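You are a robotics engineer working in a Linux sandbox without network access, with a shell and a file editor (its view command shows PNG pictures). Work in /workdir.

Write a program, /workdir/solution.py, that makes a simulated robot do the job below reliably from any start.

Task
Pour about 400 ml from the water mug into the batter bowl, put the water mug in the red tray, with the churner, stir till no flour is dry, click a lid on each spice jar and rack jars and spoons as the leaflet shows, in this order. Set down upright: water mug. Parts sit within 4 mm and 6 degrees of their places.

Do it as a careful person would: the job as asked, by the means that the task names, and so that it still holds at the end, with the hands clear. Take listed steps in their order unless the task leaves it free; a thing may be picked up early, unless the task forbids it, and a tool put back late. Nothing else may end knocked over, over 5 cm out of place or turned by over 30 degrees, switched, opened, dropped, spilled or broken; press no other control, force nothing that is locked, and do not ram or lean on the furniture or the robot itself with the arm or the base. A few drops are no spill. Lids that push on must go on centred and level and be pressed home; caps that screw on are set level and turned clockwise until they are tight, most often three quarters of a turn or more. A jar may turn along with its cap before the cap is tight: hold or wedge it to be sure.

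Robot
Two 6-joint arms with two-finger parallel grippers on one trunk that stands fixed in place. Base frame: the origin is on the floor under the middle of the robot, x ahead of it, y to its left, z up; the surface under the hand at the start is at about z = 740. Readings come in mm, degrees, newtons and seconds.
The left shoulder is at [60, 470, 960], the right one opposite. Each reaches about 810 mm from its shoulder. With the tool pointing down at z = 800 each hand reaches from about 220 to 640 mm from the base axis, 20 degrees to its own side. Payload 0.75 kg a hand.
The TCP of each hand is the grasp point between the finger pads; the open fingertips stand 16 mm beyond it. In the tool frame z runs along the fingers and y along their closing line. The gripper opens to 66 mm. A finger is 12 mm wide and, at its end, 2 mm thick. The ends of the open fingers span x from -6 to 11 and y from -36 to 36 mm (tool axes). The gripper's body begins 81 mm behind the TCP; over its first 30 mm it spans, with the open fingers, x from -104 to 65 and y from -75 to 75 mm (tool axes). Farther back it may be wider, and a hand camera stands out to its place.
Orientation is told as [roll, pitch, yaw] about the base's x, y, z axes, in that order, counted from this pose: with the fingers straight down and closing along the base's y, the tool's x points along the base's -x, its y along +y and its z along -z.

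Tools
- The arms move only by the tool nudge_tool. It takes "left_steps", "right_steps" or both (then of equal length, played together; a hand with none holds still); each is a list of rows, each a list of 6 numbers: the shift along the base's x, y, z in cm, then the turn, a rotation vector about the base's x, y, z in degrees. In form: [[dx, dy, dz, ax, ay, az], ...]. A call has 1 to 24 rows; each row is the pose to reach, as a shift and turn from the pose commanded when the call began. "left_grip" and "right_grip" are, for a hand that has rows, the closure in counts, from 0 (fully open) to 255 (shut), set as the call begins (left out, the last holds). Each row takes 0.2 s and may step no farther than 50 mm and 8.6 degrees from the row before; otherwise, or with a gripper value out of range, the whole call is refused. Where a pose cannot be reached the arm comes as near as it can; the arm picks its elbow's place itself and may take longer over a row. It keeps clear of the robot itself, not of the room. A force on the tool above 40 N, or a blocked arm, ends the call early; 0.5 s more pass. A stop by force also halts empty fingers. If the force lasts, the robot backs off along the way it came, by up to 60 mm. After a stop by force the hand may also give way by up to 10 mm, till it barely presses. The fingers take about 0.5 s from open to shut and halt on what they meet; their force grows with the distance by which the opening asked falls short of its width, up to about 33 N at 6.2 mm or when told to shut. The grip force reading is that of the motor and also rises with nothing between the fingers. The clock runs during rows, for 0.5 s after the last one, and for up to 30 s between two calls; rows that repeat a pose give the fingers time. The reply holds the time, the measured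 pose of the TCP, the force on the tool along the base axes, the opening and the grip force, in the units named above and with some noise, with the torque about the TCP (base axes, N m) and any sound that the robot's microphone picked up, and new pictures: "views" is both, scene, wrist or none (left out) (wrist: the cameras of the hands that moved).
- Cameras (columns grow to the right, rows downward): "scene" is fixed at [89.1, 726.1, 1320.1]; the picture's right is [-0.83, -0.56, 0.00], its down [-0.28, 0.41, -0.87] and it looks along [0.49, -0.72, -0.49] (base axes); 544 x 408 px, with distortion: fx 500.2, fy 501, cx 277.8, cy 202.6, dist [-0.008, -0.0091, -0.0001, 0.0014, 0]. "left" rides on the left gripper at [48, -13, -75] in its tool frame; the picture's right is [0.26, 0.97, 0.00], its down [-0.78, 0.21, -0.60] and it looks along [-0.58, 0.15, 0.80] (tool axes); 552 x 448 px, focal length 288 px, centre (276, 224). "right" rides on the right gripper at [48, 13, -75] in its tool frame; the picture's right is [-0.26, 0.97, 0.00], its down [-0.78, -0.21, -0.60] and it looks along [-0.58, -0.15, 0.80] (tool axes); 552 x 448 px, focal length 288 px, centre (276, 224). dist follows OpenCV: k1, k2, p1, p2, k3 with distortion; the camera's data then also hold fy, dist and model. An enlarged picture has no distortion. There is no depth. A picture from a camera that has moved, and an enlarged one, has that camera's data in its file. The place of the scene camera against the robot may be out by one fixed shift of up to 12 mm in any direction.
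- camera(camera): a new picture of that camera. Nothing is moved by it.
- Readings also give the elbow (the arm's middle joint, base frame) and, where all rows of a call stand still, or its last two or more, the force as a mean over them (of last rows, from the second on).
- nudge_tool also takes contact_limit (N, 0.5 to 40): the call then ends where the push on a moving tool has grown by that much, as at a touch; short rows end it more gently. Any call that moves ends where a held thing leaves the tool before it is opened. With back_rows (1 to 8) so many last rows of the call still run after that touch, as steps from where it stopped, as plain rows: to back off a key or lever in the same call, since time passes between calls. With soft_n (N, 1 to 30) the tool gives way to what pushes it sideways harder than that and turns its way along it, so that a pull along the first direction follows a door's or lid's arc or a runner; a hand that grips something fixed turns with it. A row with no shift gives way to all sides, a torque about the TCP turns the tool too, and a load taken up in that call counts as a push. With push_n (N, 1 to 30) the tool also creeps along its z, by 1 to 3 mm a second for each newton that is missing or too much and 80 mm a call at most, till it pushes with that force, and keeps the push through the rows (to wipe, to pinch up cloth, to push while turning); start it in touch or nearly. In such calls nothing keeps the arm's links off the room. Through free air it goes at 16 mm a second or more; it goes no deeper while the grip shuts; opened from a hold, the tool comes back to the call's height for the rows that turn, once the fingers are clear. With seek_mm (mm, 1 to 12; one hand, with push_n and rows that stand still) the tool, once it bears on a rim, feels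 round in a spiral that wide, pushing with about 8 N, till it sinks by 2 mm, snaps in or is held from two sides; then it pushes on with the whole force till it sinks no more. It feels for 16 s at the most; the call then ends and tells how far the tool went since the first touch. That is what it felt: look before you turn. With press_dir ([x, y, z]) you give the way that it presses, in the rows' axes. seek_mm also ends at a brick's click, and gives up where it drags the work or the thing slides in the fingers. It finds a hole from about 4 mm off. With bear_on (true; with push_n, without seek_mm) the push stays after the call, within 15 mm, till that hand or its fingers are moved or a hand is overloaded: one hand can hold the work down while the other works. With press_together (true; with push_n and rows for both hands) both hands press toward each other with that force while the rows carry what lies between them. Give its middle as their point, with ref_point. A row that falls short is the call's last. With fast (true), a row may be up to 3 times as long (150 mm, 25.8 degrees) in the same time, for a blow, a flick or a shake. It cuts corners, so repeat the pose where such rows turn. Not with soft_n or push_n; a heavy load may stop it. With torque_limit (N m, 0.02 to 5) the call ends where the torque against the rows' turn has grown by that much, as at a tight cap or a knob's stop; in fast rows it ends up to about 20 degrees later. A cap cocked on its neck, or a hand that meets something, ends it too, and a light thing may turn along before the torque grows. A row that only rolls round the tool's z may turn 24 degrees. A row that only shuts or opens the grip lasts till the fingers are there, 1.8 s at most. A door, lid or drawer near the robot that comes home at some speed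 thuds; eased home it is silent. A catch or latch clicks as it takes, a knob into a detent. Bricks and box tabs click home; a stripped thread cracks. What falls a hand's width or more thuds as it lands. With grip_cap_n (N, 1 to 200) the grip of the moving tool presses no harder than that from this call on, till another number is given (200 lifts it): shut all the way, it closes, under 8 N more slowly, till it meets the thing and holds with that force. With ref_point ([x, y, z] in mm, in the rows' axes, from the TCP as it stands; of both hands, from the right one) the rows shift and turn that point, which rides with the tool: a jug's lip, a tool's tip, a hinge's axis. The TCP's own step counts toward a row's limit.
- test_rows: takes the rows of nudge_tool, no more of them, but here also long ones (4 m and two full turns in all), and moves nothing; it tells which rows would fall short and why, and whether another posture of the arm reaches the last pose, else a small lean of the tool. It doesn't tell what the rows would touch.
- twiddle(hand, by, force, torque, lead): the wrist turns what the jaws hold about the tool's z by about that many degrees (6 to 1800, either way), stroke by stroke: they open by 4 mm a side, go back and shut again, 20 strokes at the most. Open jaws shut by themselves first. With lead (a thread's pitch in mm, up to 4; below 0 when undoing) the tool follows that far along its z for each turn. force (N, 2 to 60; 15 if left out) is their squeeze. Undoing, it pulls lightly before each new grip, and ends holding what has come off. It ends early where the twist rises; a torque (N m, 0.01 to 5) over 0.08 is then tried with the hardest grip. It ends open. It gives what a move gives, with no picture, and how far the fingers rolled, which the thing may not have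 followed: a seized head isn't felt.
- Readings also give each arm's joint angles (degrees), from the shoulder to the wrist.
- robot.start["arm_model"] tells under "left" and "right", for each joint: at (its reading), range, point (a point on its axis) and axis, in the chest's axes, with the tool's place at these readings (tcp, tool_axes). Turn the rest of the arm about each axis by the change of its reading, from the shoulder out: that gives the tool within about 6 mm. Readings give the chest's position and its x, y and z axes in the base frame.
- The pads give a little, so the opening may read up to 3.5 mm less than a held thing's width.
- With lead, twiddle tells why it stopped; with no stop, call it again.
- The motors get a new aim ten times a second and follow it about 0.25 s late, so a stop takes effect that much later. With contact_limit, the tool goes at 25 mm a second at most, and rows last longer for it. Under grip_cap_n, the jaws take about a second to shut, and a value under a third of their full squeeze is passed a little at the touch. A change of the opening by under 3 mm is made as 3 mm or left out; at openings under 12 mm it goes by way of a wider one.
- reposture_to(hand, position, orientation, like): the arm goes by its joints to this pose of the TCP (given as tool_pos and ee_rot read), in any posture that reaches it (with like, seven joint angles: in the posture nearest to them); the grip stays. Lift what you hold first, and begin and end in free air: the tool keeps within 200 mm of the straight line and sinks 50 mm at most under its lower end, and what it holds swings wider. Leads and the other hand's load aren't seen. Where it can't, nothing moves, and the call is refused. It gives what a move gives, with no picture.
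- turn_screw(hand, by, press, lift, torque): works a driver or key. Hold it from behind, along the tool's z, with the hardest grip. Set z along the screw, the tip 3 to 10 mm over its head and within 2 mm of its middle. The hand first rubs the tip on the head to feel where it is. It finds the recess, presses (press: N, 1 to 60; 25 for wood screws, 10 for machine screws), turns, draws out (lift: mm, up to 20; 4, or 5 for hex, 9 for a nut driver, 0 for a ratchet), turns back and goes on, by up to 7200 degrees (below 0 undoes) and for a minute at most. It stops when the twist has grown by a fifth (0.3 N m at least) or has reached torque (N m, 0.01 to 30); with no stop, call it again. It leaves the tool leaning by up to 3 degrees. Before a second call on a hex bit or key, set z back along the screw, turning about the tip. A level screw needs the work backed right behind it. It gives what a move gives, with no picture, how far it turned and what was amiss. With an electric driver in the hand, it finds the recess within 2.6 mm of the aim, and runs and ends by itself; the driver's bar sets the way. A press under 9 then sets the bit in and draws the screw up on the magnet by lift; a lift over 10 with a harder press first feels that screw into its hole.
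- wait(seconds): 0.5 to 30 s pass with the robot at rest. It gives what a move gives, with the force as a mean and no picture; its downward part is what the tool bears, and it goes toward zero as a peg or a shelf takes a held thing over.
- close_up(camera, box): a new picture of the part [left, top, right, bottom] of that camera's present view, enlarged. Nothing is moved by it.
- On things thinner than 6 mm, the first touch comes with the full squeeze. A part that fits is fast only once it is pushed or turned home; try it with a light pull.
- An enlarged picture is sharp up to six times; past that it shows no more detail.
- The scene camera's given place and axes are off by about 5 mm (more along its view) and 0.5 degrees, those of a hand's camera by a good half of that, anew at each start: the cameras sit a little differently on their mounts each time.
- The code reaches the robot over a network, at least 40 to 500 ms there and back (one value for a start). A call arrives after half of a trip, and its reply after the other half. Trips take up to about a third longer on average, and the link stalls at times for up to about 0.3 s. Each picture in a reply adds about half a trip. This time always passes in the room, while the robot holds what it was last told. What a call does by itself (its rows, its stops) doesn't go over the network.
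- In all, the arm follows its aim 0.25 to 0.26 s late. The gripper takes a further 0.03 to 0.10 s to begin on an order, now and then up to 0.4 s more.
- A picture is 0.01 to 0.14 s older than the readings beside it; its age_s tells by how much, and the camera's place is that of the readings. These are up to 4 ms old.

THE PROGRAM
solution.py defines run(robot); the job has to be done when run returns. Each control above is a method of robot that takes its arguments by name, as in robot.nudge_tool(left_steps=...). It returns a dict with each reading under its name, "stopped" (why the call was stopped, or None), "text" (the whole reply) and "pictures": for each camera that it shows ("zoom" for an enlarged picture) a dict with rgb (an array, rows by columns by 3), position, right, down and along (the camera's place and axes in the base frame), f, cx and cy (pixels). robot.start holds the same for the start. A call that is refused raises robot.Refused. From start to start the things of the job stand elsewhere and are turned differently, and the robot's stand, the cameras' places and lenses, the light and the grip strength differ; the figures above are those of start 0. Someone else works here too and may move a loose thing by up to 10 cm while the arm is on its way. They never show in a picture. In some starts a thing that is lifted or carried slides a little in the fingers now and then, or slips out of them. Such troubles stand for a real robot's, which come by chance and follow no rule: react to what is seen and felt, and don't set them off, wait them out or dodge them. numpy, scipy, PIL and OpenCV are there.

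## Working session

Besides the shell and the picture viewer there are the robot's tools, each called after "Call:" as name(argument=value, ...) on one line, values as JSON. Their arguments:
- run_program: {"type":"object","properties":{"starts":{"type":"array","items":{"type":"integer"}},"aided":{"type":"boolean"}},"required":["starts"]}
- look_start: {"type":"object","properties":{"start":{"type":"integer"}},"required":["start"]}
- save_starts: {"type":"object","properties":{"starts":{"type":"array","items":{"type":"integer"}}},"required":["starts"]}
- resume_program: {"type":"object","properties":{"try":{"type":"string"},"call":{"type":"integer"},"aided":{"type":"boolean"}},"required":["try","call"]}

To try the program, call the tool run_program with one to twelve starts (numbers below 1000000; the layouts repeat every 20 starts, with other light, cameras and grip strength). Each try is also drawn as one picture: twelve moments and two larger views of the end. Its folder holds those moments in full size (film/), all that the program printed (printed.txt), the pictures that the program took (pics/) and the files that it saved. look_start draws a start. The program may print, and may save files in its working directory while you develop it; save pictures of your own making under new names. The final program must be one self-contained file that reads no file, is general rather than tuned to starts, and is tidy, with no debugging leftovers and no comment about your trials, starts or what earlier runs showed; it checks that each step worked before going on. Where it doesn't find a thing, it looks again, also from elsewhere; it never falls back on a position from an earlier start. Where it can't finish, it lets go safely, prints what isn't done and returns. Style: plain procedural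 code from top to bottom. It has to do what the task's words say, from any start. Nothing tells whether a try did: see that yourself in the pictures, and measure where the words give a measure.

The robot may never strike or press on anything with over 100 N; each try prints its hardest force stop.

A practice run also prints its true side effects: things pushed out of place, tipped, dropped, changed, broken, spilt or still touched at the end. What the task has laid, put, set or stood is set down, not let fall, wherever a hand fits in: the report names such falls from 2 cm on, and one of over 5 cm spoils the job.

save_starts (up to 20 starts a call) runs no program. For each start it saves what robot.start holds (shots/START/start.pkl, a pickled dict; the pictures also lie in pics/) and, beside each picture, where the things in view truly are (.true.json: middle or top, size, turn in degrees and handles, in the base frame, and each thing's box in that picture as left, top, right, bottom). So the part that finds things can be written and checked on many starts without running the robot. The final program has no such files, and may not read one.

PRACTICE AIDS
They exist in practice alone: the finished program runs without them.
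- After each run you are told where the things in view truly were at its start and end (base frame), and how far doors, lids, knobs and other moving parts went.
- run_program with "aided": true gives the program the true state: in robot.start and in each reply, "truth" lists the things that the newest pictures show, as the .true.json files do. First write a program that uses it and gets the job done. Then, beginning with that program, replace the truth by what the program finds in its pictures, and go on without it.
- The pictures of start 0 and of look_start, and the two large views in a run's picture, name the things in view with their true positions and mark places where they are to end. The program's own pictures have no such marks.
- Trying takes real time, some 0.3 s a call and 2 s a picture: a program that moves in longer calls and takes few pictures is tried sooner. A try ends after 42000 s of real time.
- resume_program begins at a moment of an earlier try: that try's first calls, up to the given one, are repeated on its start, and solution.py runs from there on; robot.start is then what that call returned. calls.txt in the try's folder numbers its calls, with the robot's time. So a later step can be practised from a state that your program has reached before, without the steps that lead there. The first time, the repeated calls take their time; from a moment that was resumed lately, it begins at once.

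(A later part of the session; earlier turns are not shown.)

```bash
cd /workdir; wc parts/*.py; ls exp tools; ls runs | tail -30
```

```text
   75   208  1752 parts/a_head.py
  259  1429 11192 parts/b_arm.py
  179  1045  8557 parts/c_view.py
  412  3009 21759 parts/d_things.py
   72   619  4846 parts/dbg.py
  288  1672 12758 parts/e_plan.py
  310  1876 14149 parts/f_hands.py
  219  1240  9867 parts/g_batter.py
  159   762  6276 parts/h_spices.py
   67   276  2480 parts/i_run.py
 2040 12136 93636 total
exp:
dry.py
e1.py
e10.py
e11.py
e12.py
e13.py
e14.py
e2.py
e20.py
e3.py
e4.py
e5.py
e6.py
e7.py
e8.py
e9.py
kin.py
lib0.py
mot.py
mugx.py

tools:
calib.py
ed.py
edge.py
full.py
lay.py
log.sh
mk.sh
mont.py
off.py
pnp.py
replay.py
sheet.py
t2.py
005_start6
006_start0
007_start0
008_start0
008_start7
009_start1
009_start13
009_start2
009_start3
009_start4
009_start5
009_start8
009_start9
010_start0
010_start1
011_start1
012_start1
013_start1
014_start1
015_start1
016_start1
017_start1
018_start20
018_start21
019_start1
019_start2
019_start3
019_start4
019_start7
019_start8
```

```bash
cd /workdir; cat parts/a_head.py parts/b_arm.py
```

```text
"""Pour, stir, close the spice jars and fill the rack.

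Lengths are in mm and angles in degrees, in the robot's base frame.
"""
from itertools import islice, product
from types import SimpleNamespace as Record

import cv2
import numpy as np
from scipy.spatial.transform import Rotation

TABLE = 740.0
UP = np.array([0.0, 0.0, 1.0])

state = Record()


class Trouble(Exception):
    """A step did not work out."""


# ---------------------------------------------------------------- geometry

def rot_z(angle):
    c, s = np.cos(np.radians(angle)), np.sin(np.radians(angle))
    return np.array([[c, -s, 0], [s, c, 0], [0, 0, 1]])


def rot_y(angle):
    c, s = np.cos(np.radians(angle)), np.sin(np.radians(angle))
    return np.array([[c, 0, s], [0, 1, 0], [-s, 0, c]])


def turn(vector):
    return Rotation.from_rotvec(vector, degrees=True).as_matrix()


def turn_vector(matrix):
    return Rotation.from_matrix(matrix).as_rotvec(degrees=True)


def heading(vector):
    return np.degrees(np.arctan2(vector[1], vector[0]))


def direction(angle):
    return rot_z(angle)[:, 0]


def wrap(angle, period=360):
    return (angle + period / 2) % period - period / 2


def length(vector):
    return np.linalg.norm(vector, axis=-1)


def unit(vector):
    return vector / np.maximum(length(vector), 1e-9)[..., None]


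def at(place, height):
    """The point this high above the table over a place."""
    return np.array([place[0], place[1], TABLE + height])


def apart(a, b):
    return float(np.hypot(a[0] - b[0], a[1] - b[1]))


def slopes(function, x, step):
    """A function's value and its Jacobian by finite differences."""
    value = function(x)
    return value, np.array([(function(x + d) - value) / step for d in np.eye(len(x)) * step]).T


# -------------------------------------------------------------- kinematics

SHOULDER = {'left': np.array([60.0, 470, 960]), 'right': np.array([60.0, -470, 960])}
SIDE = {'left': -1, 'right': 1}
UPPER_ARM, ELBOW_BEND, FOREARM, HAND = 305.85, 11.227, 300.0, 199.8
JOINT_MIN = np.array([-170, -100, 19, -170, -100, -170])
JOINT_MAX = np.array([170, 67, 172, 170, 122, 170])
POINTING_DOWN = np.diag([-1.0, 1, -1])
FULL_GAP = 66.0


def tool_axes(azimuth, tilt=0, roll=0):
    """Tool axes: tilted from straight down toward the azimuth, then rolled about the fingers."""
    return rot_z(azimuth) @ rot_y(-tilt) @ POINTING_DOWN @ rot_z(roll)


def links(hand, q):
    """Elbow, wrist and tool axes of the nominal arm."""
    waist = rot_z(SIDE[hand] * q[0])
    elbow = SHOULDER[hand] + waist @ rot_y(q[1] + ELBOW_BEND)[:, 2] * UPPER_ARM
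    forearm = waist @ rot_y(q[1] + q[2])
    axes = forearm @ rot_z(SIDE[hand] * q[3]) @ rot_y(q[4]) @ rot_z(SIDE[hand] * q[5])
    return elbow, elbow + forearm[:, 2] * FOREARM, axes


def nominal_pose(hand, q):
    _, wrist, axes = links(hand, q)
    return wrist + axes[:, 2] * HAND, axes


def nominal_joints(hand, point, axes, near):
    """Elbow-up joint angles for a pose, with the wrist nearest to `near`."""
    side = SIDE[hand]
    wrist = point - axes[:, 2] * HAND - SHOULDER[hand]
    bend = np.arccos(np.clip((wrist @ wrist - UPPER_ARM ** 2 - FOREARM ** 2) / (2 * UPPER_ARM * FOREARM), -1, 1))
    lift = np.degrees(np.arctan2(np.hypot(wrist[0], wrist[1]), wrist[2])
                      - np.arctan2(FOREARM * np.sin(bend), UPPER_ARM + FOREARM * np.cos(bend)))
    bend = np.degrees(bend)
    m = (rot_z(heading(wrist)) @ rot_y(lift + bend)).T @ axes
    choices = [np.array([side * heading(wrist), lift - ELBOW_BEND, bend + ELBOW_BEND,
                         side * heading(s * m[:, 2]), s * np.degrees(np.arccos(np.clip(m[2, 2], -1, 1))),
                         side * heading([-s * m[2, 0], s * m[2, 1]])]) for s in (1, -1)]
    return min(choices, key=lambda q: abs(q[3] - near[3]))


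def tool_pose(hand, q=None, errors=None):
    """Where the tool truly is. The errors: joint offsets, shift and tilt of the arm's base."""
    arm = state.arms[hand]
    errors = arm.errors if errors is None else errors
    point, axes = nominal_pose(hand, (arm.q if q is None else q) + errors[:6])
    tilt = turn([errors[9], errors[10], 0])
    return SHOULDER[hand] + errors[6:9] + tilt @ (point - SHOULDER[hand]), tilt @ axes


def joints_for(hand, point, axes, near=np.zeros(6)):
    """The joint readings at which the tool truly has this pose."""
    errors = state.arms[hand].errors
    back = turn([errors[9], errors[10], 0]).T
    point = SHOULDER[hand] + back @ (point - SHOULDER[hand] - errors[6:9])
    return nominal_joints(hand, point, back @ axes, near) - errors[:6]


def within_limits(q):
    return bool(np.all(q > JOINT_MIN) and np.all(q < JOINT_MAX))


def azimuth_to(hand, place):
    return heading(np.asarray(place)[:2] - SHOULDER[hand][:2])


# ------------------------------------------------------------------ motion

JOINT_PLAY = np.array([0.15, 0.8, 0.35, 0.17, 0.3, 0.17])
JOINT_STIFFNESS = np.array([2.0, 5.5, 5.5, 1.5, 1.9, 1.0])  # N m per degree
JOINT_STILL = np.array([0.03, 0.08, 0.05, 0.07, 0.07, 0.2])


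def sag(hand, q):
    """How far the shoulder and elbow give under the arm's own weight."""
    elbow, wrist, axes = links(hand, q)
    e, w, t = [(p - SHOULDER[hand]) @ direction(SIDE[hand] * q[0]) / 1000
               for p in (elbow, wrist, wrist + 90 * axes[:, 2])]
    beyond_elbow = 7.8 * 0.55 * (w - e) + 7.4 * (t - e)
    return np.array([0, 0.15 * (beyond_elbow + (7.8 * 1.7 + 7.4) * e), 0.06 * beyond_elbow, 0, 0, 0])


def read_pose(reply, hand):
    axes = Rotation.from_euler('xyz', reply[hand + '_ee_rot'], degrees=True).as_matrix() @ POINTING_DOWN
    return np.array(reply[hand + '_tool_pos'], float), axes


def take_readings(reply):
    state.snaps += 'snap' in reply['text'].partition('heard')[2]
    for hand, arm in state.arms.items():
        arm.q = np.array(reply[hand + '_joint angles'], float)[[0, 1, 3, 4, 5, 6]]
        finer = nominal_joints(hand, *read_pose(reply, hand), arm.q)
        arm.q = np.where(abs(finer - arm.q) < 0.12, (finer + arm.q) / 2, arm.q)
        arm.gap = float(reply[hand + '_finger_gap'])
    return reply


def in_steps(poses):
    """The poses after the first, with more put in wherever a step is too long for one row."""
    steps = []
    for (point, axes), (next_point, next_axes) in zip(poses, poses[1:]):
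        spin = turn_vector(next_axes @ axes.T)
        count = int(max(length(next_point - point) / 47, length(spin) / 8.2)) + 1
        steps += [(point + t * (next_point - point), turn(t * spin) @ axes) for t in np.arange(1, count + 1) / count]
    return steps


def command(hand, aims, gap=None, **options):
    """Send joint aims as rows, and the opening of the fingers with them."""
    arm = state.arms[hand]
    poses = in_steps([arm.aim] + [nominal_pose(hand, q) for q in aims])
    if gap is not None:
        options[hand + '_grip'] = int(round(255 * (1 - np.clip(gap / FULL_GAP, 0, 1))))
    for first in range(0, len(poses), 24):
        (point, axes), part = arm.aim, poses[first:first + 24]
        options[hand + '_steps'] = [np.r_[(p - point) / 10, turn_vector(r @ axes.T)].tolist() for p, r in part]
        try:
            reply = take_readings(state.robot.nudge_tool(**options))
        except state.robot.Refused as refusal:
            raise Trouble('a move of the %s arm was refused: %s' % (hand, refusal))
        arm.aim = read_pose(reply, hand) if reply['stopped'] else part[-1]
        arm.aim_q = nominal_joints(hand, *arm.aim, arm.q)
        arm.adrift = arm.adrift or bool(reply['stopped']) or 'out of reach' in reply['text']
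        if reply['stopped']:
            break
    return reply


def fix_aim(hand, point, axes):
    """Rows count from the last commanded pose, which a stop leaves unsure: command a known one."""
    arm = state.arms[hand]
    angles = Rotation.from_matrix(axes @ POINTING_DOWN).as_euler('xyz', degrees=True)
    try:
        take_readings(state.robot.reposture_to(hand=hand, position=point.tolist(), orientation=angles.tolist(),
                                               like=np.insert(arm.q, 2, 0).tolist()))
    except state.robot.Refused:
        return
    arm.aim, arm.aim_q = (point, axes), nominal_joints(hand, point, axes, arm.q)
    arm.lag, arm.adrift = np.array([-JOINT_PLAY, JOINT_PLAY]), False


def follow(hand, path, in_touch=False):
    """Run through joint readings, leading each joint by the lag it shows in its direction of travel."""
    arm = state.arms[hand]
    for first in range(0, len(path), 23):
        start = anchor = arm.q
        aim, sense, aims = arm.aim_q, np.zeros(6), []
        for q in path[first:first + 23]:
            moves = abs(q - anchor) > JOINT_STILL
            sense = np.where(moves, np.sign(q - anchor), sense)
            anchor = np.where(moves, q, anchor)
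            lead = np.where(sense > 0, arm.lag[1], arm.lag[0]) - sag(hand, q)
            aim = np.where(sense != 0, q + lead, aim)
            aims.append(aim)
        reply = command(hand, aims + [aim])
        if reply['stopped']:
            raise Trouble('the %s arm was stopped: %s' % (hand, reply['stopped']))
        if not in_touch:
            miss = np.clip(q - arm.q, -0.8, 0.8) * (sense != 0)
            weight = np.where(abs(q - start) > 1, 0.5, 0.7)
            arm.lag += weight * miss * np.array([np.where(sense < 0, 1, 0.4), np.where(sense > 0, 1, 0.4)])
            play = np.clip((arm.lag[1] - arm.lag[0]) / 2, 0.3 * JOINT_PLAY, 1.6 * JOINT_PLAY)
            arm.lag = arm.lag.mean(0) + [-play, play]


def eased(count):
    t = np.arange(1, count + 1) / count
    return t * t * (3 - 2 * t)


def row_count(hand, path, speed):
    poses = [nominal_pose(hand, q) for q in path]
    way = sum(max(length(b[0] - a[0]) / 24, length(turn_vector(b[1] @ a[1].T)) / 4.2)
              for a, b in zip(poses, poses[1:]))
    return int(np.ceil(way / speed)) + 1


def swing(hand, goal, speed=1.0):
    """Move evenly in joint space."""
    start = state.arms[hand].q
    count = row_count(hand, np.linspace(start, goal, 7), speed)
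    follow(hand, [start + t * (goal - start) for t in eased(count)])


def joint_path(hand, poses, near):
    """Joint readings for a run of tool poses, each next to the one before."""
    path = [near]
    for point, axes in poses:
        path.append(joints_for(hand, point, axes, path[-1]))
    return path[1:]


def straight_path(hand, point, axes, shares):
    start, start_axes = tool_pose(hand)
    spin = turn_vector(axes @ start_axes.T)
    return joint_path(hand, [(start + t * (point - start), turn(t * spin) @ start_axes) for t in shares], state.arms[hand].q)


def slide(hand, point, axes, speed=1.0, in_touch=False):
    """Move the tool along a straight line, unless that would flip the wrist."""
    count = row_count(hand, straight_path(hand, point, axes, np.linspace(0, 1, 4)), speed)
    path = straight_path(hand, point, axes, eased(count))
    if abs(path[-1][3]) > 100:
        swing(hand, joints_for(hand, point, axes), speed)
    else:
        follow(hand, path, in_touch)


def step_to(hand, point, axes, in_touch=False):
    follow(hand, [joints_for(hand, point, axes, state.arms[hand].q)], in_touch)


def settle(hand, point, axes, across, height, offset=np.zeros(3)):
    """Correct until a point of the tool, given by its offset, is where this pose puts it."""
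    for _ in range(6):
        now, now_axes = tool_pose(hand)
        miss = now + now_axes @ offset - point - axes @ offset
        if length(miss[:2]) < across and abs(miss[2]) < height:
            return
        step_to(hand, point, axes)


def set_gap(hand, gap):
    """Work the fingers, the arm at rest. Gives the opening they come to."""
    arm = state.arms[hand]
    command(hand, [arm.aim_q] * 4, gap=gap)
    return arm.gap


def bear_down(hand, force, rest):
    """Push straight down at the TCP, by aiming each joint beyond the aim `rest` that it had at the touch."""
    arm = state.arms[hand]
    levers = slopes(lambda q: nominal_pose(hand, q)[0], arm.q, 0.01)[1]
    goal = rest + np.degrees(levers.T @ (-force * UP)) / 1000 / JOINT_STIFFNESS
    command(hand, [arm.aim_q + t * (goal - arm.aim_q) for t in (0.3, 0.6, 0.85, 1, 1, 1)])


def start_arms(robot):
    state.robot, state.snaps = robot, 0
    state.arms = {hand: Record(errors=np.zeros(17), lag=np.array([-JOINT_PLAY, JOINT_PLAY]), load=None, adrift=True,
                               table_colour=np.array([-0.19, -0.13, 5.0])) for hand in SIDE}
    take_readings(robot.start)
    for hand, arm in state.arms.items():
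        point, axes = read_pose(robot.start, hand)
        arm.lens = robot.start['pictures'][hand]
        arm.mount = (axes.T @ (arm.lens['position'] - point), axes.T @ camera_axes(arm.lens))
        arm.aim, arm.aim_q = (point, axes), arm.q
        fix_aim(hand, point + 10 * UP, POINTING_DOWN)


def camera_axes(picture):
    u, _, v = np.linalg.svd(np.c_[picture['right'], picture['down'], picture['along']])
    return u @ v
```

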